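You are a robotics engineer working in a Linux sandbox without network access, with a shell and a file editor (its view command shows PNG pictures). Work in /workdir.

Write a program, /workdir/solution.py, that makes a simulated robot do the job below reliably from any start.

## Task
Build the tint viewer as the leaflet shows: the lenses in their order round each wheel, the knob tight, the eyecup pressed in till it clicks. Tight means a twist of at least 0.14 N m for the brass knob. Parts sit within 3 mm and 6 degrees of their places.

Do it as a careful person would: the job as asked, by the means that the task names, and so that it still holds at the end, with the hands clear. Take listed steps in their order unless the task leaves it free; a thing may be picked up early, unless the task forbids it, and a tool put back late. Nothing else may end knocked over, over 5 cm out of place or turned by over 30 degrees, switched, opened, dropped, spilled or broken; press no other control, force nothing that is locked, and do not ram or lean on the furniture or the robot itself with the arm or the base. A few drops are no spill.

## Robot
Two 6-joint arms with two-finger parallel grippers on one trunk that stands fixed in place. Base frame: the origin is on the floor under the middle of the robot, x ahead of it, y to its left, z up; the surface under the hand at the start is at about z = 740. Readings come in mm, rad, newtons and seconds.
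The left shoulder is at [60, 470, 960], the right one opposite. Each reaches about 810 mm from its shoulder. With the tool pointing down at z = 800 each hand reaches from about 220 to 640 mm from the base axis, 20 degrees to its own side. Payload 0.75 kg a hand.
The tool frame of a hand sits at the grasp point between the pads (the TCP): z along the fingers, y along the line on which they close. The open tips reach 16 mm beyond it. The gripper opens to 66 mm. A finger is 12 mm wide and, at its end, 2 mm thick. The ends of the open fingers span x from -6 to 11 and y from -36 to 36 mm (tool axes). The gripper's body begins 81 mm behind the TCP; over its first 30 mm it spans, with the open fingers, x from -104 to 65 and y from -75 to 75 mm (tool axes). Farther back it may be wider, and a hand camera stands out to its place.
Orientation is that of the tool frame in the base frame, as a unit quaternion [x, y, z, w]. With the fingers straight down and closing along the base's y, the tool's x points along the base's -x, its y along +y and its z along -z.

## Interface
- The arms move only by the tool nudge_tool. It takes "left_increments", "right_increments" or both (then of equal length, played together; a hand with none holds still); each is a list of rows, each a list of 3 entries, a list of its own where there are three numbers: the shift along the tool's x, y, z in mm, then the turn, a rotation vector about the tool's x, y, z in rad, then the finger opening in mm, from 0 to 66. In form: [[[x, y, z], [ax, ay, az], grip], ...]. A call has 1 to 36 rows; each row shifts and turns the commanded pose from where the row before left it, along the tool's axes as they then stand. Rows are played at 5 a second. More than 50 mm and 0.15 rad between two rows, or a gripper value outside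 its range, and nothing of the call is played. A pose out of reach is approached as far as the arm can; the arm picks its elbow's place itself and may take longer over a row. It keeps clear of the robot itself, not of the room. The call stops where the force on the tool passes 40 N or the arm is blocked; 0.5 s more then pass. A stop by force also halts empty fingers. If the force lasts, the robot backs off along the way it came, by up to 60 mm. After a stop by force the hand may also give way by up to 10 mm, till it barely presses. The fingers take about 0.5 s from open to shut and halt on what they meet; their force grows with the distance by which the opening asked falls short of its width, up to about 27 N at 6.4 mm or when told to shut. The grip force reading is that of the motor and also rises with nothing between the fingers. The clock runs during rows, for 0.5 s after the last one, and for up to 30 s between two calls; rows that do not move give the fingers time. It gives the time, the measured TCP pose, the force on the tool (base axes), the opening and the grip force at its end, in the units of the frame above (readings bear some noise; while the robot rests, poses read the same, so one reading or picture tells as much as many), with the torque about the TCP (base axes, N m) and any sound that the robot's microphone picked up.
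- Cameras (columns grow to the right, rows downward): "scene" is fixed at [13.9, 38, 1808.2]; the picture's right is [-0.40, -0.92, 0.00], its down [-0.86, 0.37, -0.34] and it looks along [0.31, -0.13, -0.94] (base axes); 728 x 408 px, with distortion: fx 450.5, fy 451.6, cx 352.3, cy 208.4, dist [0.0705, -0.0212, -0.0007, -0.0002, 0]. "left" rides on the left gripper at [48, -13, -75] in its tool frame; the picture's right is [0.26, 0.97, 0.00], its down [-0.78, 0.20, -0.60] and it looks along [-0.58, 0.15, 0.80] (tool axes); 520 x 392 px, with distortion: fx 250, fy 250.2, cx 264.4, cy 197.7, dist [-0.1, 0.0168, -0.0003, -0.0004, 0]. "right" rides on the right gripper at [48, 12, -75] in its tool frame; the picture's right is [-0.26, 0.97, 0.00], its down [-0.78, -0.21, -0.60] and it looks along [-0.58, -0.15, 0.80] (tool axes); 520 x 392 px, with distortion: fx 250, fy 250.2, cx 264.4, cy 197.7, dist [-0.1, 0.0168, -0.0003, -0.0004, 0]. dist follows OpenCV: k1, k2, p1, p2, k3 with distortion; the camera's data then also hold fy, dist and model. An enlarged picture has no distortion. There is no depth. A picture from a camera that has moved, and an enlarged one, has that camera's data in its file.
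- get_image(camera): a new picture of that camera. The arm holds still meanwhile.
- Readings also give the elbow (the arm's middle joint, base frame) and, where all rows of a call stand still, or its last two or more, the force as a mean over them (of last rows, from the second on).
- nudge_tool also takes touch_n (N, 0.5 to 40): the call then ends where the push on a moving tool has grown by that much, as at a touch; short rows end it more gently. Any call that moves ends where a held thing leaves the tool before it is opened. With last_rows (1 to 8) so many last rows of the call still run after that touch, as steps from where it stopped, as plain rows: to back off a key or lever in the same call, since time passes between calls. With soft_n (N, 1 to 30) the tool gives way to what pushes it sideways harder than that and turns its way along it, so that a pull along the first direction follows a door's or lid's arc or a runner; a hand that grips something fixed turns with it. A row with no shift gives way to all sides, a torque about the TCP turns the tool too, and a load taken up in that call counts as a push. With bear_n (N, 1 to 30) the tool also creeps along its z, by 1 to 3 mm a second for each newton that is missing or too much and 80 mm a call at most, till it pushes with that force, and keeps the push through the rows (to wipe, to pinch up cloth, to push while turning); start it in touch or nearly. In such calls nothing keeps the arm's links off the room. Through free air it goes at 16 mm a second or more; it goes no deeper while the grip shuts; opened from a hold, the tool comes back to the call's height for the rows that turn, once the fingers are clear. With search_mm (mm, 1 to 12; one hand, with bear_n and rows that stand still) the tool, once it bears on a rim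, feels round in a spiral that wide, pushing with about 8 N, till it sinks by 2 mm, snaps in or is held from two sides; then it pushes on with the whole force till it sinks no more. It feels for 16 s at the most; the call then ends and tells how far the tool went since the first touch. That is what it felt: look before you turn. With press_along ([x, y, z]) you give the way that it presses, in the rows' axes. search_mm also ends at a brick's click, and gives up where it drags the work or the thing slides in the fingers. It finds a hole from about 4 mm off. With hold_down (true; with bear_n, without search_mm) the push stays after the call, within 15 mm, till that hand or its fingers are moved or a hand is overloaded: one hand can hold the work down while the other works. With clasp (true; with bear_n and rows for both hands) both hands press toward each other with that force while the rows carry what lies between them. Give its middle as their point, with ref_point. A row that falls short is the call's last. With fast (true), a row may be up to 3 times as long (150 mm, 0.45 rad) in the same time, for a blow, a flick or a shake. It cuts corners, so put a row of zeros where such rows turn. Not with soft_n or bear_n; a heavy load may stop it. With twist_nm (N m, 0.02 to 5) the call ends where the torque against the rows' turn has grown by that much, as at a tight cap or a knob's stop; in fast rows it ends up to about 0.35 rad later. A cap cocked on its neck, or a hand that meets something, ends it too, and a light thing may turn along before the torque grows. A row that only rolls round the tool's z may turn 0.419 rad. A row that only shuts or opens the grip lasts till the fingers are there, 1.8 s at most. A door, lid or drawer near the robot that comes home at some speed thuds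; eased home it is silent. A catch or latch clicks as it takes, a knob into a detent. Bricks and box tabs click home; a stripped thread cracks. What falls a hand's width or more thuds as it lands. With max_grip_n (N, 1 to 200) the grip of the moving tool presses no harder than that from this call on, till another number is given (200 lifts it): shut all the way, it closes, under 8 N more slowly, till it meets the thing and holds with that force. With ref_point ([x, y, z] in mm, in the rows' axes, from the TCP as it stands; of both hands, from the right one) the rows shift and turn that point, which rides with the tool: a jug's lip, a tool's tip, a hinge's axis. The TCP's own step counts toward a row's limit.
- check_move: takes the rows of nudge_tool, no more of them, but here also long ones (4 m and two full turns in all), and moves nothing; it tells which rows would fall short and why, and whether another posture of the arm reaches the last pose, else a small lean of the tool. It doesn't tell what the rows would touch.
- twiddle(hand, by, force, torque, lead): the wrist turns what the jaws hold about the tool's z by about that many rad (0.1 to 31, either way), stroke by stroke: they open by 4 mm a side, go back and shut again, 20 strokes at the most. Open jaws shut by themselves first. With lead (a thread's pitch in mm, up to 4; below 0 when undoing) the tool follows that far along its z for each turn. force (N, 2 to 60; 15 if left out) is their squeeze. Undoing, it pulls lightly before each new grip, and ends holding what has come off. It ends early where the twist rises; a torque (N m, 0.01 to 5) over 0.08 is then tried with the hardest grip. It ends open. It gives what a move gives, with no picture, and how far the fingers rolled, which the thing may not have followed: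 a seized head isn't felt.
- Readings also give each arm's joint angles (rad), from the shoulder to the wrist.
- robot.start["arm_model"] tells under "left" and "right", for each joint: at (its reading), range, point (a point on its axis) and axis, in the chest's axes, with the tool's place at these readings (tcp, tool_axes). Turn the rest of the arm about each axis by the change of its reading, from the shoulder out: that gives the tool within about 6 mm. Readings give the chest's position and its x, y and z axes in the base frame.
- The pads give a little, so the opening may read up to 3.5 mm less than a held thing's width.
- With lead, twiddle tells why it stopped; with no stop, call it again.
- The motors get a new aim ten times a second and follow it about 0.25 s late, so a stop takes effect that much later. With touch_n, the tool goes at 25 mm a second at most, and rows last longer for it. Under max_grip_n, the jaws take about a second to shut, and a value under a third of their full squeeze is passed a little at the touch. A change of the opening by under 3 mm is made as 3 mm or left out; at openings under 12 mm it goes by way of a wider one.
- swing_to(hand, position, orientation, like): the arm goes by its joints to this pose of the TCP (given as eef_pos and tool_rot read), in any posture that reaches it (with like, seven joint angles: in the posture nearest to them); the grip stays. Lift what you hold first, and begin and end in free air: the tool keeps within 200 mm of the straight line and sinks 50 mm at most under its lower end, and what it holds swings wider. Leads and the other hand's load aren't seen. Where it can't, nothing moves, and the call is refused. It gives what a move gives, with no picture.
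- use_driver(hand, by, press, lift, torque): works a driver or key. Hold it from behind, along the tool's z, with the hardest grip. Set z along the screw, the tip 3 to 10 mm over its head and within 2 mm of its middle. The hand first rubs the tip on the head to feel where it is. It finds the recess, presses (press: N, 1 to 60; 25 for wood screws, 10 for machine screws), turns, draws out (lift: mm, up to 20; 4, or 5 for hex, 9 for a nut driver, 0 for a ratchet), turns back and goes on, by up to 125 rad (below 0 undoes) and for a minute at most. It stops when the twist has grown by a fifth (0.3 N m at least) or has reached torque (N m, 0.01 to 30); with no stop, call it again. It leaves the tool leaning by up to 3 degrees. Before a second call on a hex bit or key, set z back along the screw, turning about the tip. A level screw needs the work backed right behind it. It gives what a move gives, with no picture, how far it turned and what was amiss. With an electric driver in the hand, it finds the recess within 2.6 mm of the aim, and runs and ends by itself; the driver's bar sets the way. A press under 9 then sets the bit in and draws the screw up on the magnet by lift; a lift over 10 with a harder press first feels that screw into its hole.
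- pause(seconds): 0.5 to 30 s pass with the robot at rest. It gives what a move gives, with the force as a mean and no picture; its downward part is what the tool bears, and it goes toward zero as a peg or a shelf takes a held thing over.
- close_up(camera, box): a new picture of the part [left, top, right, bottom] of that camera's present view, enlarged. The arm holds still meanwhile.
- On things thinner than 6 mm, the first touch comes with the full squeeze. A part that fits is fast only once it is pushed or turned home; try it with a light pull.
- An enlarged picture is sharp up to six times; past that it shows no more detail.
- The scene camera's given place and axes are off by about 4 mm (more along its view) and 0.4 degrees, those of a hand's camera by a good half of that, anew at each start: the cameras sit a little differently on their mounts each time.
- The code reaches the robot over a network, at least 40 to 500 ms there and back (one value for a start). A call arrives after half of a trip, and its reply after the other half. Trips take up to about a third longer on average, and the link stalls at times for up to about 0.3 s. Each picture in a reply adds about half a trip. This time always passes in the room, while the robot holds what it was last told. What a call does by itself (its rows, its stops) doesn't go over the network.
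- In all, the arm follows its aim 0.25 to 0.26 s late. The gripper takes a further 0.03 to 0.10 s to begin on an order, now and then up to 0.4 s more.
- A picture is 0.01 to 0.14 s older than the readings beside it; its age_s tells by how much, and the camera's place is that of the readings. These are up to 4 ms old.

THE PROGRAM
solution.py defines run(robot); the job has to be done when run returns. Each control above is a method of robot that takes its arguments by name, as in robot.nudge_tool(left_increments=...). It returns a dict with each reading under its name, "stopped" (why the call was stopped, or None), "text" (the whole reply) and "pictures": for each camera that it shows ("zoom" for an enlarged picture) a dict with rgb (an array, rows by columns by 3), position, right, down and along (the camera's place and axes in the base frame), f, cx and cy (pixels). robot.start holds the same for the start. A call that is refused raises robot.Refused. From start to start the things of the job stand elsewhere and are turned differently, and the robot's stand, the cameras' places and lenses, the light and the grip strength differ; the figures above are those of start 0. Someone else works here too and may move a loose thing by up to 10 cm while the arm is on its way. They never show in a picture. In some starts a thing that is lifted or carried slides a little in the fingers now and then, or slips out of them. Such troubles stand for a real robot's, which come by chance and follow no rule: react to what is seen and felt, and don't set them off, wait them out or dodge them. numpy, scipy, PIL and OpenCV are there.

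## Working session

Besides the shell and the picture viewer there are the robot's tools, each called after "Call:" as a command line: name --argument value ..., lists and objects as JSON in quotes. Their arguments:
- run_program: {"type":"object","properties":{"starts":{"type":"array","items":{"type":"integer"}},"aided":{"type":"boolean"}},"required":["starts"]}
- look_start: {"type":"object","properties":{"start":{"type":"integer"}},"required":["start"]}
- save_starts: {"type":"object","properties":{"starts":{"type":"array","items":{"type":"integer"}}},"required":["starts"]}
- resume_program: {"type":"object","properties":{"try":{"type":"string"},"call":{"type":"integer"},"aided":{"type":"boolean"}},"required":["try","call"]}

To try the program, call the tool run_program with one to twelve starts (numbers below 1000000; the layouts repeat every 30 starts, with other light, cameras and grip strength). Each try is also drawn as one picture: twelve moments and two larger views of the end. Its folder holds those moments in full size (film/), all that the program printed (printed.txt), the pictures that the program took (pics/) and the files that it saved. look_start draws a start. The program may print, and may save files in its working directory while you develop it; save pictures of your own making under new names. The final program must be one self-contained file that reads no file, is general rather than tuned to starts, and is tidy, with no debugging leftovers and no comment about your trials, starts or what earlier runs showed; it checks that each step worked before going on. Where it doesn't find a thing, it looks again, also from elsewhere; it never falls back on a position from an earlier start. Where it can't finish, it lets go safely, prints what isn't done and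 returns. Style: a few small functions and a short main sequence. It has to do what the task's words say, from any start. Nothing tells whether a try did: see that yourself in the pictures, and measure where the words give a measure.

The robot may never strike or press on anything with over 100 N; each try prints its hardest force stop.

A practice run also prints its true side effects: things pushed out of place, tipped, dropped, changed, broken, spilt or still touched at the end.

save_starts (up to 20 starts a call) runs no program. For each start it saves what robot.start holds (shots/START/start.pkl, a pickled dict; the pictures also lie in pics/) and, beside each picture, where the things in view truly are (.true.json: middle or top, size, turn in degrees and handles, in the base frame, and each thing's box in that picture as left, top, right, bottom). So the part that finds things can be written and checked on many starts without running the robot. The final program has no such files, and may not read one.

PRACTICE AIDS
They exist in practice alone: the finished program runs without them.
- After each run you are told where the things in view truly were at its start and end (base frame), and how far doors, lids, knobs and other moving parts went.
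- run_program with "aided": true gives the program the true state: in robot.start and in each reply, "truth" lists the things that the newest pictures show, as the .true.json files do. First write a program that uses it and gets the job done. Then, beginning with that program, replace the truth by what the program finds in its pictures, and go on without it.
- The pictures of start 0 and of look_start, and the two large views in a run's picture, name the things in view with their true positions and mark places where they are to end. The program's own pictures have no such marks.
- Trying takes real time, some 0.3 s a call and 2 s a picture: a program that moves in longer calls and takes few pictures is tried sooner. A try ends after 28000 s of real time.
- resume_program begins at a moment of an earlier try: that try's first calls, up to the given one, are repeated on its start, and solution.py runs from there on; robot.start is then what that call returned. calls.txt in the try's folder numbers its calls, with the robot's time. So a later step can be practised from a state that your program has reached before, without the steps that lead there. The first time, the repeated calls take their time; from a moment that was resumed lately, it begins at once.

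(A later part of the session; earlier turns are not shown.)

```bash
cd /workdir && cat src/c_view.py src/d_arm.py
```

```text
# ---------------------------------------------------------------- pictures

FREE = np.array([30, 30, 30, 0.3, 0.3, 0.3])        # how far a fit may stray from its guess: shifts, then turns
LEVEL = np.array([30, 30, 1.5, 0.006, 0.006, 0.3])
UPRIGHT = np.array([30, 30, 5, 0.006, 0.006, 0.3])
STEADY = np.array([30, 30, 30, 1e-4, 1e-4, 0.3])
PINNED = np.array([0.5, 0.5, 3, 0.006, 0.006, 0.3])
UNTURNED, WAVERING = spins([0]), spins([-0.06, 0, 0.06])
NARROW, WIDE = (6, 4, 3, 2, 2), (12, 9, 6, 4, 3, 2, 2)        # how many pixels a fit reaches for edges, round by round


def camera_pose(picture):
    T = frame(picture["position"])
    T[:3, :3] = Rotation.from_matrix(np.c_[picture["right"], picture["down"], picture["along"]]).as_matrix()
    return T


def sample(image, pixels):
    """The image at sub-pixel places; zero outside it."""
    flat = pixels.reshape(-1, 2).astype(np.float32)
    padded = np.vstack([flat, np.zeros((512 - len(flat) % 512, 2), np.float32)]).reshape(-1, 512, 2)
    values = cv2.remap(image, padded, None, cv2.INTER_LINEAR).reshape(len(padded) * 512, -1)
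    return values[:len(flat)].reshape(*pixels.shape[:-1], values.shape[1])


class View:
    """An undistorted picture, the true pose of its camera, and a mask of what the fingers leave clear."""

    def __init__(self, picture, pose, blockers=()):
        self.picture, self.rgb, self.pose, self.eye = picture, picture["rgb"], pose, pose[:3, 3]
        self.focus, self.centre = picture["f"], np.array([picture["cx"], picture["cy"]])
        self.image = cv2.GaussianBlur(16 * np.sqrt(self.rgb.astype(np.float32) + 4), (0, 0), 0.7)
        self.clear = np.pad(np.ones(np.subtract(self.rgb.shape[:2], 6), np.float32), 3)
        for corners in blockers:
            cv2.fillConvexPoly(self.clear, cv2.convexHull(self.pixels(corners).clip(-9999, 9999).astype(np.int32)), 0)

    def pixels(self, points):
        local = (points - self.eye) @ self.pose[:3, :3]
        return local[..., :2] / np.maximum(local[..., 2:], 1) * self.focus + self.centre

    def scale(self, point):
        """Pixels per mm at a point."""
        return self.focus / max((point - self.eye) @ self.pose[:3, 2], 50)

    def shows(self, points):
        return sample(self.clear, self.pixels(points))[..., 0] > 0.9

    def edges(self, shape, T, others=()):
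        """Points and tangents of the edges that neither the part itself nor other (shape, pose) pairs hide."""
        eye = moved(inv(T), self.eye)
        edges = shape.edges(eye)
        points, tangents = np.hsplit(placed(T, edges[~shape.hides(edges[:, :3], eye)]), 2)
        keep = np.ones(len(points), bool)
        for other, pose in others:
            keep &= ~other.hides(moved(inv(pose), points), moved(inv(pose), self.eye), 1.0)
        return points[keep], tangents[keep]

    def ignore(self, things):
        """Masks the edges of these (shape, pose) pairs, so that a search finds only new things."""
        for shape, T in things:
            for u, v in self.pixels(self.edges(shape, T)[0]).clip(-99, 9999).round().astype(int).tolist():
                cv2.circle(self.clear, (u, v), 3, 0, -1)

    def colour(self, shape, T):
        """The logarithm of the red, green and blue on a part's top."""
        points = moved(T, shape.face)
        shown = self.pixels(points[self.shows(points)])
        return np.log(np.median(sample(self.rgb, shown), 0) + 8.0) if len(shown) else np.zeros(3)

    def normals(self, points, tangents):
        pixels = self.pixels(points)
        along = self.pixels(points + 0.1 * tangents) - pixels
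        return pixels, along[..., ::-1] * (-1, 1) / (norm(along, axis=-1, keepdims=True) + 1e-9)

    def offsets(self, pixels, normals, reach):
        """How far along its normal each pixel is from a strong edge nearby, and whether there is one."""
        steps = np.arange(-reach - 1, reach + 1.01, 0.5)
        across = pixels[:, None] + normals[:, None] * steps[:, None]
        profile = sum(sample(self.image, across + s * normals[:, None, ::-1] * (-1, 1)) for s in (-1.5, 0, 1.5)) / 3
        slope = norm(profile[:, 2:] - profile[:, :-2], axis=2)
        before, here, after, steps = slope[:, :-2], slope[:, 1:-1], slope[:, 2:], steps[2:-2]
        merit = np.sqrt(here) * np.exp(-0.5 * (steps / reach) ** 2) * ((here >= before) & (here >= after))
        best = (np.arange(len(pixels)), merit.argmax(1))
        a, b, c = before[best], here[best], after[best]
        fine = np.clip(0.5 * (a - c) / np.minimum(a - 2 * b + c, -1e-6), -1, 1)
        return steps[best[1]] + 0.5 * fine, (merit[best] > 0) & (b > 2.0)

    def fit(self, shape, guess, slack=LEVEL, others=(), reach=NARROW):
        """The pose that lays the part's edges on the picture's, and the share of its visible edges that agree."""
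        T, agreed, enough = guess, 0.0, min(0.4 * len(self.edges(shape, guess)[0]), 120)
        for r in reach:
            points, tangents = self.edges(shape, T, others)
            shown = self.shows(points)
            if shown.sum() < 20:
                return guess, 0.0
            points, tangents = points[shown], tangents[shown]
            pixels, normals = self.normals(points, tangents)
            offsets, found = self.offsets(pixels, normals, r)
            rates = np.array([((self.pixels(moved(stepped(T, 1e-4 * s) @ inv(T), points)) - pixels) * normals).sum(1)
                              for s in np.eye(6)]).T / 1e-4
            prior, step = np.diag(1.5 / slack ** 2), np.zeros(6)
            for k in range(6):
                weight = found / (1 + ((offsets - rates @ step) / max(0.4, r / (2 + k))) ** 2)
                step = np.linalg.solve(rates.T @ (rates * weight[:, None]) + prior,
                                       rates.T @ (weight * offsets) + prior @ difference(guess, T))
            T = stepped(T, step)
            close = abs(offsets - rates @ step) < max(0.5, 0.15 * self.scale(T[:3, 3]))
            agreed = (found & close).sum() / max(len(points), enough)
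        spin = difference(inv(guess) @ T, np.eye(4))[5] if shape.repeat == ROUND else 0
        return T @ upright(0, 0, 0, -spin), agreed

    def directions(self, blur):
        """Per pixel the doubled angle of the edge there, as a vector whose length saturates with contrast."""
        smooth = cv2.GaussianBlur(self.image, (0, 0), 0.6 * blur)
        gx, gy = (cv2.Sobel(smooth, -1, *order) * blur / 8 for order in ((1, 0), (0, 1)))
        xx, yy, xy = ((a * b).sum(2) for a, b in ((gx, gx), (gy, gy), (gx, gy)))
        return np.dstack([xx - yy, 2 * xy]) * (self.clear / (xx + yy + 25))[..., None]

    def search(self, shape, guess, radius, turns=UNTURNED, others=(), spacing=None):
        """Likely (score, pose) pairs, best first, of a part that is turned from the guess and shifted level."""
        spacing = spacing or max(radius / 25, 1.5 / self.scale(guess[:3, 3]))
        field = self.directions(max(1.0, 0.7 * spacing * self.scale(guess[:3, 3])))
        steps = np.arange(-np.ceil(radius / spacing), np.ceil(radius / spacing) + 1) * spacing
        shifts, peaks = np.stack(np.meshgrid(steps, steps, 0.0), -1).reshape(len(steps), -1, 3), []
        for turn in turns:
            T = stepped(guess @ frame(shape.middle), np.r_[0, 0, 0, turn]) @ frame(-shape.middle)
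            points, tangents = self.edges(shape, T, others)
            if len(points):
                every = slice(None, None, len(points) // 90 + 1)
                pixels, n = self.normals(points[every] + shifts[:, :, None], tangents[every])
                seen = sample(field, pixels)
                score = (seen[..., 0] * (n[..., 0] ** 2 - n[..., 1] ** 2) + seen[..., 1] * 2 * n.prod(-1)).mean(-1)
                top = (score >= cv2.dilate(score, np.ones((5, 5)))) & (score > max(0.05, 0.4 * score.max()))
                peaks += [(s, frame(shift) @ T) for s, shift in zip(score[top], shifts[top])]
        return sorted(peaks, key=lambda peak: -peak[0])

    def locate(self, shape, guess, radius, turns=UNTURNED, slack=LEVEL, others=()):
        """The best fit among the likeliest poses, and its quality."""
        likeliest = self.search(shape, guess, radius, turns, others)[:3 + len(turns) // 6]
        fits = [self.fit(shape, T, slack, others, reach) for _, T in likeliest for reach in (NARROW, WIDE)]
        return max(fits, key=lambda fit: fit[1], default=(guess, 0.0))

    def measure(self, shape, guess, radius, turns=UNTURNED, others=()):
        """Locates a part in all six ways, but keeps the guess's tilt unless the picture clearly shows another."""
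        T, quality = self.locate(shape, guess, radius, turns, FREE, others)
        slant = np.cross(T[:3, 2], guess[:3, 2])
        if norm(T[:3, 2] - guess[:3, 2]) * shape.radius < 1:
            T, quality = self.fit(shape, stepped(T, np.r_[0, 0, 0, slant]), STEADY, others, reach=(3, 2, 2))
        return T, quality

    def spot(self, shape, guess, radius, others=()):
        """Locates a big part that may lie far off, turned any way, in a picture whose camera is roughly known."""
        guesses = self.search(shape, guess, radius, shape.yaws(), others, spacing=5)[:5]
        fits = [self.fit(shape, T, FREE, others, WIDE) for _, T in guesses]
        return max(fits, key=lambda fit: fit[1], default=(guess, 0.0))


# ---------------------------------------------------------------- arms

JOINTS = [0, 1, 3, 4, 5, 6]            # the readings hold a seventh joint that never moves
DOWN = frame(turn=(0, np.pi, 0))
WRIST = np.array([0.0, 0.0, -200.0])   # in the tool frame
STRAIGHT = 606.0                       # from the shoulder to the wrist when the arm is stretched out
STIFFNESS = np.array([45, 250, 170, 10, 90, 6])        # of the joints, in N m per rad
# Expected size of an arm's errors: joint zeros, sag under weight, the shoulder's mount, the gripper's mount.
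ERRORS = np.r_[0.03, 0.015, 0.02, 0.08, 0.03, 0.08, 1e-6, 0.01, 0.015, 0.05, 0.04, 1e-6,
               4, 4, 4, 0.007, 0.007, 0.007, 0.5, 0.5, 2, 0.004, 0.004, 0.004]


class Mishap(Exception):
    """Something went wrong, and may be tried again."""


class Unfinished(Exception):
    """The job cannot go on."""


def hand_pose(tip, facing, lean=0.0):
    """The tool with its fingers' ends at a point, its camera looking along `facing`, leaning that way too."""
    return upright(*tip, facing) @ frame(turn=(0, -lean, 0)) @ DOWN @ frame(-TIP)


class Arm:
    """One arm: its calibrated kinematics, moves that make up for friction, its gripper and its camera."""

    def __init__(self, robot, side):
        self.robot, self.side = robot, side
        model = robot.start["arm_model"][side]
        chest = np.array(robot.start["chest position"])
        self.rest, self.limits = np.array(model["at"])[JOINTS], np.array(model["range"])[JOINTS]
        self.points, axes = np.array(model["point"])[JOINTS] + chest, np.array(model["axis"])[JOINTS]
        self.axes, self.shoulder = axes / norm(axes, axis=1, keepdims=True), self.points[1]
        self.twists = np.zeros((6, 4, 4))
        self.twists[:, :3, :3] = np.cross(np.eye(3), self.axes[:, None])
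        self.twists[:, :3, 3] = np.cross(self.points, self.axes)
        self.home = frame(model["tcp"] + chest)
        self.home[:3, :3] = Rotation.from_matrix(np.transpose(model["tool_axes"])).as_matrix()
        picture = robot.start["pictures"][side]
        self.optics = dict(picture, rgb=None, size=picture["rgb"].shape[1::-1])
        self.camera = self.given_camera = inv(self.home) @ camera_pose(picture)
        self.mirror = np.sign(self.axes[5] @ self.home[:3, 2])        # the two arms count their rolls opposite ways
        self.errors, self.opening, self.clicked = np.zeros(len(ERRORS)), 66.0, False
        self.read(robot.start)
        self.sync()

    def read(self, reply):
        self.q = np.array(reply[self.side + "_joint angles"])[JOINTS]
        self.gap, self.force = reply[self.side + "_finger_gap"], np.array(reply[self.side + "_ft_force"])
        self.twist = reply[self.side + "_torque"][2]
        self.clicked |= any(sound in str(reply.get("heard")) for sound in ("click", "snap"))
        tool = frame(reply[self.side + "_eef_pos"], Rotation.from_quat(reply[self.side + "_tool_rot"]).as_rotvec())
        self.refine(tool, 0.0008)
        if reply["stopped"]:
            self.lose_track()

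    def lose_track(self):
        self.aim, self.bias, self.synced = self.q.copy(), np.zeros(6), False

    def sync(self):
        """Rows are steps from a command that cannot be read; this sets it to a known one. Only in free air."""
        self.bias, self.synced = np.zeros(6), True
        self.aim = self.q + self.lag(self.q, 0)
        T = self.nominal(self.aim)
        self.read(self.robot.swing_to(hand=self.side, position=T[:3, 3].tolist(), like=np.insert(self.aim, 2, 0).tolist(),
                                      orientation=Rotation.from_matrix(T[:3, :3]).as_quat().tolist()))

    def refine(self, tool, rough):
        """Sharpens the joint readings by the finer reading of the tool's pose, whose turn is good to `rough`."""
        weight = 1 / np.array([0.06, 0.06, 0.06, rough, rough, rough])
        rates = np.vstack([self.rates(self.nominal, self.q) * weight[:, None], np.eye(6) / 0.0007])
        self.q = self.q + np.linalg.lstsq(rates, np.r_[difference(tool, self.nominal(self.q)) * weight, np.zeros(6)], None)[0]

    @staticmethod
    def rates(pose_of, q):
        """How the tool shifts and turns with each joint."""
        poses = pose_of(q + 1e-5 * np.eye(7, 6, -1))
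        return difference(poses[1:], poses[0]).T / 1e-5

    def links(self, q):
        angle = (q - self.rest)[..., None, None]
        turns = np.eye(4) + np.sin(angle) * self.twists + (1 - np.cos(angle)) * (self.twists @ self.twists)
        return np.stack(list(itertools.accumulate(np.moveaxis(turns, -3, 0), np.matmul)), -3)

    def nominal(self, q):
        """The tool's pose as the robot reckons it."""
        return self.links(q)[..., 5, :, :] @ self.home

    def pose(self, q=None, errors=None):
        """The tool's true pose."""
        q, e = self.q if q is None else q, self.errors if errors is None else errors
        links = self.links(q)
        weight = (links[..., 5, :, :] @ self.home @ (0, 0, -130, 1))[..., None, :3]
        axes, points = ((links[..., :3, :3] @ v[..., None])[..., 0] for v in (self.axes, self.points))
        lever = np.cross(axes, weight - points - links[..., :3, 3])[..., 2] / 500
        mount = frame(self.shoulder + e[12:15], e[15:18]) @ frame(-self.shoulder)
        return mount @ self.nominal(q + e[:6] + e[6:12] * lever) @ frame(e[18:21], e[21:])

    def bearing(self, point):
        return np.arctan2(*(point[:2] - self.shoulder[:2])[::-1])

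    def stretch(self, T):
        """How far the wrist is from the shoulder, for a pose or an array of poses."""
        return norm(T[..., :3, :3] @ WRIST + T[..., :3, 3] - self.shoulder, axis=-1)

    def posture(self, T):
        """Roughly the joint readings for a pose, or for an array of poses."""
        x, y, z = np.moveaxis(T[..., :3, :3] @ WRIST + T[..., :3, 3] - self.shoulder, -1, 0)
        bend, q = np.arccos(np.minimum(self.stretch(T) / STRAIGHT, 1)), np.zeros((*x.shape, 6))
        q[..., 0] = np.sign(self.axes[0, 2]) * np.arctan2(y, x)
        q[..., 1], q[..., 2] = 1.39 - np.arctan2(z, np.hypot(x, y)) - bend, 0.195 + 2 * bend
        R = self.nominal(q)[..., :3, :3].swapaxes(-1, -2) @ T[..., :3, :3]
        q[..., 3] = self.mirror * np.arctan2(R[..., 1, 2], R[..., 0, 2])
        q[..., 4] = np.arccos(R[..., 2, 2].clip(-1, 1))
        q[..., 5] = self.mirror * np.arctan2(R[..., 2, 1], -R[..., 2, 0])
        return q - self.errors[:6]

    def joints(self, T):
        """The readings at which the tool truly has this pose; None if it is out of reach or the wrist would lock."""
        q = self.posture(T)
        for _ in range(25):
            q[2] = max(q[2], 0.25)
            step = np.linalg.solve(self.rates(self.pose, q), difference(T, self.pose(q)))
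            q = q + step * min(1, 0.4 / (abs(step).max() + 1e-12))
            if abs(step).max() < 1e-5:
                return q if q[4] > 0.15 and np.all((q > self.limits[:, 0] + 0.04) & (q < self.limits[:, 1] - 0.04)) else None
        return None

    def need(self, T):
        q = self.joints(T)
        if q is None:
            raise Mishap(f"the {self.side} arm cannot reach {T[:3, 3].round()}")
        return q

    def rows(self, aim, pace):
        """Rows that take the command to these joint angles, at about so many mm a row, and end gently."""
        path = self.nominal(np.linspace(self.aim, aim, 9))
        steps = difference(path[1:], path[:-1])
        n = max(2, int(np.ceil(8 * np.maximum(norm(steps[:, :3], axis=1), 300 * norm(steps[:, 3:], axis=1)).max() / pace)))
        path = self.nominal(self.aim + np.r_[np.arange(n), n - 0.3, n][:, None] / n * (aim - self.aim))
        self.aim = aim
        return [[s[:3].tolist(), s[3:].tolist(), self.opening] for s in difference(inv(path[:-1]) @ path[1:], np.eye(4))]

    def still(self, count=1):
        return [[[0, 0, 0], [0, 0, 0], self.opening]] * count

    def play(self, rows, **options):
        for k in range(0, len(rows), 36):
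            reply = self.robot.nudge_tool(**{self.side + "_increments": rows[k:k + 36]}, **options)
            self.read(reply)
            if reply["stopped"] and not ("twist_nm" in options and "torque" in reply["stopped"]):
                raise Mishap(f"the {self.side} arm stopped: {reply['stopped']}")
        return reply

    def lag(self, q, way):
        """How far the aim must lead each joint: its friction when it moves this way, and its sag."""
        out = norm(moved(self.nominal(q), WRIST)[:2] - self.shoulder[:2])
        friction, sag = np.array([[2, 2 + 0.026 * out, 5.5, 1.2, 1.8, 1.2], [0, 0.048 * out - 2.6, 8, 0, 1, 0]]) * 1e-3
        return friction * way - sag + self.bias

    def go(self, *poses, pace=40, learn=0.25):
        """One call through these poses. What the joints then lack goes into the next aims, by the share `learn`."""
        rows, q = [], self.q
        for goal in [self.need(T) for T in poses]:
            rows += self.rows(goal + self.lag(goal, np.clip((goal - q) / 0.003, -1, 1)), pace)
            q = goal
        self.play(rows)
        if norm(difference(poses[-1], self.pose())[:3]) > 30:
            self.lose_track()
            raise Mishap(f"the {self.side} arm fell short")
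        self.bias += learn * np.clip(q - self.q, -0.012, 0.012)

    def settle(self, T, tries=3):
        """Aims at a pose again until the fingers are close to it."""
        for _ in range(tries):
            if norm(difference(T, self.pose()) * (1, 1, 0.5, 20, 20, 20)) > 1.3:
                self.go(T, pace=10)

    def glide(self, T, stride=18.0):
        """A straight move in short calls, each of which corrects the one before."""
        start = self.pose()
        way = difference(T, start)
        n = int(np.ceil(max(norm(way[:3]), 100 * norm(way[3:])) / stride))
        for k in range(1, n + 1):
            self.go(stepped(start, way * k / n), pace=10)

    def push(self, q, force):
        """Leans on what the fingers touch at these joint angles, straight down, with about so many N."""
        levers = self.rates(lambda q: self.pose(q) @ frame(TIP), q)[2] / 1000
        self.play(self.rows(q + self.lag(q, np.clip(-levers / 0.1, -1, 1)) - force * levers / STIFFNESS, 5))

    def rolled(self):
        """How far the hand is turned clockwise, as it sees it, on the last joint."""
        return self.aim[5] * self.mirror

    def roll(self, goal, step=0.4, **options):
        """Turns the last joint alone; tells whether the twist stopped it."""
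        angle = goal - self.rolled()
        n = int(abs(angle) / step) + 1
        self.aim = self.aim + (0, 0, 0, 0, 0, angle * self.mirror)
        return self.play([[[0, 0, 0], [0, 0, angle / n], self.opening]] * n, **options)["stopped"]

    def grip(self, opening, force=200):
        self.opening = float(opening)
        self.play(self.still(3), max_grip_n=force)

    def look(self, point=None, radius=None):
        """A picture of all that the hand camera sees, or of so many mm around a point."""
        tool, box = self.pose(), np.array([0, 0, *self.optics["size"]], float)
        if point is not None:
            local = moved(inv(tool @ self.camera), point)
            flat, f = local[:2] / local[2], self.optics["f"]
            middle = flat * f * (1 + self.optics["dist"][0] * min(flat @ flat, 1)) + (self.optics["cx"], self.optics["cy"])
            half = np.minimum(max(radius * f / local[2], 33) * np.array([4 / 3, 1]), box[2:] / 2)
            middle = middle.clip(half, box[2:] - half)
            box = np.r_[middle - half, middle + half]
        picture = self.robot.close_up(camera=self.side, box=box.round(1).tolist())["pictures"]["zoom"]
        self.refine(camera_pose(picture) @ inv(self.given_camera), 0.0001)
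        tool = self.pose()
        return View(picture, tool @ self.camera, [moved(tool, body) for body in finger_bodies(self.gap)])

    def vantage(self, point, distance, facing, lean=0.0):
        """The tool's pose from which the point shows between the fingers' ends, so far from the camera."""
        T, eye = hand_pose(point, facing, lean), self.camera[:3, 3]
        return T @ frame((eye - TIP) * (distance / norm(eye - TIP) - 1))
```

```bash
cd /workdir && cat src/e_calib.py src/f_bench.py
```

```text
# ---------------------------------------------------------------- calibration

TABLE, FLOOR, PLATE = 740.0, 745.0, 755.0       # heights of the table, the trays' floors and the base's top

AROUND = np.array([(0, 0), (-110, 0), (0, 110), (0, -110), (100, 0)])


class Calibration:
    """Fits both arms' errors to sightings of marks: parts that lie level at a known height."""

    def __init__(self, arms):
        self.arms, self.marks, self.sightings = arms, [], []
        self.finger_fit = dict.fromkeys(arms, 0.5)

    def add(self, arm, view, T, height, mark=None):
        """Takes in a sighting and gives its mark: a new one if there was none, or if the part must have been moved."""
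        seen = (arm, arm.q, inv(view.pose) @ T)
        if mark is not None:
            self.sightings.append((*seen, mark))
            if self.adjust()[-1] < 15:
                return mark
            self.sightings.pop()
        self.marks.append(upright(*T[:2, 3], height, heading(T)))
        self.sightings.append((*seen, len(self.marks) - 1))
        self.adjust()
        return len(self.marks) - 1

    def fingers(self, arm, view):
        """Places the camera relative to the fingers, by the best sighting of them so far."""
        if self.finger_fit[arm] > 0.93:
            return
        slack = np.array([4, 4, 4, 0.002, 0.002, 0.004])
        whole = View(view.picture, view.pose)
        T, quality = whole.locate(finger_edges(arm.gap), view.pose @ inv(arm.given_camera), 7, slack=slack)
        if quality > self.finger_fit[arm]:
            arm.camera, self.finger_fit[arm] = inv(T) @ view.pose, quality

    def adjust(self):
        """Fits errors and marks anew; gives by how many standard errors each sighting then misses."""
        n = len(ERRORS)
        arms, q, seen, mark = map(np.array, zip(*self.sightings))

        def marks(x):
            return np.array([stepped(T, np.r_[s[:2], 0, 0, 0, s[2] / 100])
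                             for T, s in zip(self.marks, x[2 * n:].reshape(-1, 3))])

        def misses(x):
            cameras = np.zeros((len(q), 4, 4))
            for arm, errors in zip(self.arms, x[:2 * n].reshape(2, n) * ERRORS):
                cameras[arms == arm] = arm.pose(q[arms == arm], errors) @ arm.camera
            return difference(cameras @ seen, marks(x)[mark]) / (0.5, 0.5, 0.5, 0.002, 0.002, 0.002)

        x = np.concatenate([arm.errors / ERRORS for arm in self.arms] + [np.zeros(3 * len(self.marks))])
        trust = np.ones((len(q), 1))
        for tolerance in (8, 4, 4):
            x = least_squares(lambda x: np.r_[(misses(x) * trust).ravel(), x[:2 * n], x[2 * n:] / 100], x, max_nfev=6).x
            miss = norm(misses(x), axis=1)
            trust = 1 / np.hypot(1, miss[:, None] / tolerance)
        for arm, errors in zip(self.arms, x[:2 * n].reshape(2, n) * ERRORS):
            arm.errors = errors
        self.marks = list(marks(x))
        return miss


def reachable(arm, make_pose, lean=0.0):
    """The pose that make_pose gives for the least lean, from this one on, at which the arm is not stretched out."""
    for lean in np.arange(lean, 0.75, 0.05):
        if arm.stretch(make_pose(lean)) < 580:
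            break
    return make_pose(lean)


def find_mark(arm, calibration, shape, height, spots):
    """Looks at one spot after the other until the part shows; the arm may not be calibrated yet."""
    for spot in spots:
        point = np.array([*spot, height])
        arm.go(reachable(arm, lambda lean: arm.vantage(point, 380, arm.bearing(point), lean), -0.1))
        view = arm.look()
        calibration.fingers(arm, view)
        T, quality = view.spot(shape, frame(point), 150)
        if quality > 0.45:
            return calibration.add(arm, view, T, height)
    raise Unfinished("a wheel or the base is nowhere to be seen")


def circle_mark(arm, calibration, shape, mark, views):
    """Sights a mark from several (distance, turn, lean), and follows it if someone moves it."""
    for distance, turn, lean in views:
        known = calibration.marks[mark]
        point = moved(known, (20 if shape is BASE else 0, 0, 0))
        T = reachable(arm, lambda lean: arm.vantage(point, distance, arm.bearing(point) + turn, lean), lean)
        if arm.joints(T) is not None:
            arm.go(T)
            view = arm.look()
            calibration.fingers(arm, view)
            T, quality = view.locate(shape, known, 30, WAVERING, FREE)
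            if quality > 0.45:
                mark = calibration.add(arm, view, T, known[2, 3], mark)
            else:
                mark = find_mark(arm, calibration, shape, known[2, 3], point[:2] + AROUND)
    return mark


def calibrate(arms):
    """Calibrates both arms on the wheels and the base; gives the poses of the base and of the wheels."""
    calibration, base, wheels = Calibration(arms), None, []
    for arm in arms:
        arm.go(parking(arm))
    for arm in arms:
        y = 310 * np.sign(arm.shoulder[1])
        wheel = find_mark(arm, calibration, WHEEL, FLOOR, (520, y) + AROUND)
        views = [(290, 1.3, 0), (230, 0.4, 0.35), (230, -0.4, -0.2), (290, -1.3, 0)]
        wheels.append(circle_mark(arm, calibration, WHEEL, wheel, views))
        if base is None:
            base = find_mark(arm, calibration, BASE, PLATE, calibration.marks[wheel][:2, 3] - (60, y) + AROUND)
        base = circle_mark(arm, calibration, BASE, base, [(300, 0.5, 0), (260, -0.5, 0.3)])
        arm.go(parking(arm))
    return calibration, calibration.marks[base], [calibration.marks[k] for k in wheels]


def parking(arm):
    return hand_pose((290, 0.85 * arm.shoulder[1], 960), 0)


# ---------------------------------------------------------------- what is where

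STOCK = {WHEEL: 2, BRIDGE: 1, EYECUP: 1, LENS: 12, KNOB: 1, SPACER: 3}
STANDS = {BRIDGE: 10, SPACER: 6}       # these parts lie on stands of this height in the trays
COLOURS = {"green": (97, 183, 98), "brown": (153, 105, 76), "grey": (185, 177, 165), "red": (245, 86, 81),
           "orange": (240, 159, 91), "yellow": (250, 245, 125), "pink": (253, 200, 222), "purple": (152, 99, 188),
           "black": (86, 80, 72), "blue": (82, 115, 205), "teal": (73, 200, 180), "cream": (238, 236, 220)}
CRUISE = 878.0                         # the height at which the fingers' ends pass over everything
COMPASS = polar(1, np.arange(120) * np.pi / 60)


class Part:
    """A thing that lies loose, or rides on a parent: another part or an arm."""

    def __init__(self, shape, T, colour=None, viewer=None):
        self.shape, self.local, self.origin, self.parent = shape, T, T, None
        self.colour, self.viewer, self.name = colour, viewer, None

    def pose(self):
        return self.local if self.parent is None else self.parent.pose() @ self.local

    def middle(self):
        return moved(self.pose(), self.shape.middle)

    def put(self, T, parent=None):
        self.parent, self.local = parent, T if parent is None else inv(parent.pose()) @ T


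def extent(shape, T):
    """How far a part's footprint reaches in each direction of the compass."""
    return (moved(T, shape.skin)[:, :2] @ COMPASS).max(0)


def apart(a, b):
    """The gap between two footprints."""
    return (-a - np.roll(b, len(b) // 2)).max(-1)


def raised(T, height):
    return frame((0, 0, height)) @ T


def within_reach(arm, T):
    """T, drawn in toward the arm as far as its reach demands."""
    while arm.stretch(T) > 596:
        T = upright(*polar(-2, arm.bearing(moved(T, WRIST))), 0) @ T
    return T


def cruising(arm, T):
    """The pose above T at which the tool may travel."""
    return within_reach(arm, raised(T, max(0, CRUISE - moved(T, TIP)[2])))


def park(arm):
    if norm(difference(arm.pose(), parking(arm))[:3]) > 40:
        arm.go(cruising(arm, arm.pose()), parking(arm))


class Bench:
    """The arms and all that is known about the things before them."""

    def __init__(self, arms):
        self.arms, self.parts, self.stands, self.trays = arms, [], [], []
        self.calibration = self.base = self.top = self.lost = None        # `top`: the base, or the last wheel on it
        self.shaken = False

    def set_up(self):
        """Calibrates the arms, and finds the base, the wheels and the trays."""
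        self.calibration, base, wheels = calibrate(self.arms)
        self.base = self.top = Part(BASE, base)
        self.parts = [self.base] + [Part(WHEEL, T) for T in wheels]
        self.trays = [self.find_tray(arm, T) for arm, T in zip(self.arms, wheels)]

    def front(self):
        """Where the table's top safely begins, a little before the trays."""
        return min(T[0, 3] for T in self.trays) - 200

    def things(self, *but):
        return [(p.shape, p.pose()) for p in self.parts if p not in but]

    def family(self, part):
        """A part and all that rides on it."""
        return [part] + [kin for p in self.parts if p.parent is part for kin in self.family(p)]

    def whole(self, part, shapes=tuple(STOCK)):
        """One shape for a part and those things of these shapes that ride on it."""
        kin = [p for p in self.family(part) if p is part or p.shape in shapes]
        return joined([(p.shape, inv(part.pose()) @ p.pose()) for p in kin])

    def loose(self, shape):
        return [p for p in self.parts if p.shape is shape and not isinstance(p.parent, Part)]

    def held(self, arm):
        return next((p for p in self.parts if p.parent is arm), None)

    def other(self, arm):
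        return self.arms[1 - self.arms.index(arm)]

    def nearest(self, point):
        return min(self.arms, key=lambda arm: norm(point[:2] - arm.shoulder[:2]))

    def forget(self, part):
        self.parts.remove(part)
        self.lost = part.middle()[:2]

    def obstacles(self, part, T):
        """Points on all that stands near a pose and might be in the way of fingers that hold the part there."""
        own = part.shape.skin[part.shape.skin[:, 2] > 40]
        things = self.things(part) + self.stands + [(TRAY, tray) for tray in self.trays]
        points = np.vstack([moved(T, own)] + [moved(pose, shape.skin) for shape, pose in things])
        return points[(norm(points[:, :2] - T[:2, 3], axis=1) < 220) & (points[:, 2] > moved(T, part.shape.skin)[:, 2].min() - 6)]

    def lowest(self, arm, part, T):
        """The lowest pose over T at which a held part and the hand stay well clear of everything."""
        points, own = self.obstacles(part, T @ part.local), moved(T @ part.local, part.shape.skin)
        under = points[norm(points[:, :2] - own[:, :2].mean(0), axis=1) < part.shape.radius + 12, 2]
        T = raised(T, under.max(initial=FLOOR) + 14 - own[:, 2].min())
        while clearance(T, part.shape.width + 10, points) < 8:
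            T = raised(T, 8)
        return T

    def low_way(self, arm, part, T):
        """Poses by which a held part gets to T no higher than need be, so that it would not fall far."""
        n = int(max(norm(difference(T, arm.pose())[:2]) / 60, 1)) + 1
        path = arm.pose(np.linspace(arm.q, arm.need(T), 3 * n + 1))
        heights = [self.lowest(arm, part, raised(P, -100))[2, 3] for P in path]
        way = [raised(P, max(heights[max(k - 3, 0):k + 4]) - P[2, 3]) for k, P in enumerate(path) if k % 3 == 0]
        return [within_reach(arm, P) for P in way]

    def travel(self, arm, T):
        """Takes one hand over everything to a pose, with the other one out of its way."""
        park(self.other(arm))
        start, part, way = arm.pose(), self.held(arm), []
        if norm(difference(T, start)[:2]) > 20:
            way = self.low_way(arm, part, T) if part else [cruising(arm, start), cruising(arm, T)]
            way = way[int(way[0][2, 3] < start[2, 3] + 8):len(way) - int(way[-1][2, 3] < T[2, 3] + 8)]
        arm.go(*way, T, pace=30 if part else 40, learn=0.3)

    def watch(self, arm, point, distance, facing=None, lean=0.15):
        facing, arm.opening = arm.bearing(point) if facing is None else facing, 66.0
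        self.travel(arm, reachable(arm, lambda lean: arm.vantage(point, distance, facing, lean), lean))

    def find_tray(self, arm, wheel):
        guess = upright(*wheel[:2, 3] - (75, 49 * np.sign(arm.shoulder[1])), TABLE)
        for facing in (0, 0.7, -0.7):
            self.watch(arm, guess[:3, 3], 400, facing, -0.1)
            T, quality = arm.look().locate(TRAY, guess, 110, spins(np.arange(-0.2, 0.21, 0.04)), others=self.things())
            if quality > 0.45:
                return upright(*T[:2, 3], TABLE, heading(T))
        raise Unfinished("a tray is nowhere to be seen")

    def sight(self, arm, part):
        """Measures a part that is about where it should be, and tells whether it is."""
        if part is self.top:
            return self.sight_work(arm)
        view = arm.look(part.middle(), part.shape.radius + 13)
        turns = UNTURNED if part.shape.repeat == ROUND else WAVERING
        T, quality = view.measure(part.shape, part.pose(), 12, turns, self.things(*self.family(part)))
        if quality > 0.5:
            part.put(T, part.parent)
        return quality > 0.5

    def sight_work(self, arm):
        """Measures where the assembly is by its top part, then how the base is turned under it."""
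        base, top = self.base, self.top
        view = arm.look(top.middle(), 125)
        T, quality = view.locate(self.whole(top), top.pose(), 12, WAVERING, UPRIGHT, self.things(*self.family(top)))
        if quality < 0.5:
            return False
        base.put(frame(T[:3, 3] - top.pose()[:3, 3]) @ base.pose())
        if top is not base:
            others = self.things(base, *(p for p in self.family(base) if p.shape is BRIDGE))
            turns = spins(np.arange(-0.2, 0.21, 0.025))
            under, quality = view.locate(self.whole(base, [BRIDGE]), base.pose(), 1, turns, PINNED, others)
            if quality > 0.45:
                base.put(upright(*base.pose()[:3, 3], heading(under)))
        top.put(upright(*T[:3, 3], heading(T)), top.parent)
        self.shaken = False
        return True

    def find_work(self, arm):
        """Finds the assembly with an empty hand, also if someone has moved it."""
        point = self.top.pose()[:3, 3]
        for shift in [None, *AROUND]:
            if shift is not None:
                self.watch(arm, point + (*shift, 0), 400, lean=0.0)
                T, quality = arm.look().spot(self.whole(self.base), self.base.pose(), 130)
                if quality < 0.4:
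                    continue
                self.base.put(upright(*T[:2, 3], PLATE, heading(T)))
            self.watch(arm, self.top.pose()[:3, 3], 270, lean=0.0)
            if self.sight_work(arm):
                return
        raise Unfinished("the base is nowhere to be seen")

    def missing(self):
        return [shape for shape, count in STOCK.items() if sum(p.shape is shape for p in self.parts) < count]

    def is_new(self, shape, T):
        return all(norm(moved(T, shape.middle) - p.middle()) > 14 for p in self.parts if p.shape is shape)

    def inspect(self, arm, shape, guess, fallen):
        """Takes a close, slanting look at what may be a part; notes it if it is one, and tells so."""
        point = moved(guess, shape.middle)
        self.watch(arm, point, 240)
        view = arm.look(point, shape.radius + (22 if fallen else 14))
        T, quality = view.measure(shape, guess, 14, shape.yaws(), self.things())
        if fallen and quality < 0.85:
            level = upright(*point, heading(T)) @ frame(-shape.middle)
            tumbled = view.measure(shape, level, 20, shape.tumbles(), self.things())
            T, quality = tumbled if tumbled[1] > quality + 0.03 else (T, quality)
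        sunk = moved(T, shape.skin)[:, 2].min() < TABLE - 8
        if quality < (0.66 if shape.repeat == ROUND else 0.57) or sunk or not self.is_new(shape, T):
            return False
        self.parts.append(Part(shape, T, view.colour(shape, T), arm))
        if shape in STANDS and not fallen:
            self.stands.append((shape, raised(T, -STANDS[shape])))
        return True

    def scan(self, arm, point, facing, fallen):
        """Searches one wide picture for the parts that are missing, and inspects the likeliest places."""
        self.watch(arm, point, 370, facing, 0.0)
        view, guesses, seen, misses = arm.look(), [], [], 0
        view.ignore(self.things() + [(TRAY, T) for T in self.trays])
        for shape in self.missing():
            turns = shape.tumbles() if fallen and shape.repeat == ROUND else shape.yaws()
            level = frame(point + (0, 0, STANDS.get(shape, 0)))
            peaks = view.search(shape, level, 220, turns, spacing=4)
            guesses += [(score, shape, T) for score, T in peaks if score > 0.4 and T[0, 3] > self.front() - 15]
        for _, shape, T in sorted(guesses, key=lambda guess: -guess[0]):
            middle = moved(T, shape.middle)
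            fresh = all(norm(middle[:2] - place[:2]) > reach or kind not in (shape, None) for kind, place, reach in seen)
            if fresh and misses < 3 and shape in self.missing() and self.is_new(shape, T):
                found = self.inspect(arm, shape, view.fit(shape, T)[0], fallen)
                seen.append((None if found else shape, middle, shape.radius + 8))
                misses += not found

    def survey(self):
        """Looks from one place after the other until all parts are known, first where one was lost."""
        near = [] if self.lost is None else [np.r_[self.lost, FLOOR], self.top.pose()[:3, 3] + (0, 0, 8)]
        views = [(point, turn) for turn in (0, 0.9, -0.9) for point in near]
        for x, y, turn in ((-20, 0, 0), (0, -100, 0.5), (-60, 80, -0.6), (-60, -190, 0), (60, 0, 1), (60, -190, -0.6)):
            views += [(T[:3, 3] + (x, y * s, FLOOR - TABLE), turn * s) for T, s in zip(self.trays, (1, -1))]
        for k, (point, turn) in enumerate(views * 2):
            if not self.missing():
                return
            arm = self.nearest(point)
            self.scan(arm, point, arm.bearing(point) + turn, fallen=bool(near) or k >= len(views))
        raise Unfinished("a part is nowhere to be seen")

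    def name_lenses(self):
        """Gives each lens the name of its colour, allowing for the two cameras' casts."""
        lenses, names = [p for p in self.parts if p.shape is LENS], np.array(list(COLOURS))
        miss = np.array([p.colour for p in lenses])[:, None] - np.log(np.array(list(COLOURS.values())) + 8)
        named = np.array([names == p.name for p in lenses])
        for _ in range(3):
            rows, columns = linear_sum_assignment((miss ** 2).sum(2) - 99 * named)
            for same in ([p.viewer is arm for p in lenses] for arm in self.arms):
                miss[same] -= np.median(miss[rows, columns][same], 0) if sum(same) > 2 else 0
        for lens, name in zip(lenses, names[columns]):
            lens.name = name

    def find(self, shape, seat, name):
        """A loose part of this kind: the one in a hand, else the one nearest to its seat, where it may have fallen."""
        if shape in self.missing():
            self.inspect(self.nearest(seat[:3, 3]), shape, seat, fallen=True)
        self.survey()
        self.name_lenses()
        parts = [p for p in self.loose(shape) if p.name == name]
        return min(parts, key=lambda p: (p.parent is None, norm(p.middle() - seat[:3, 3])))
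```

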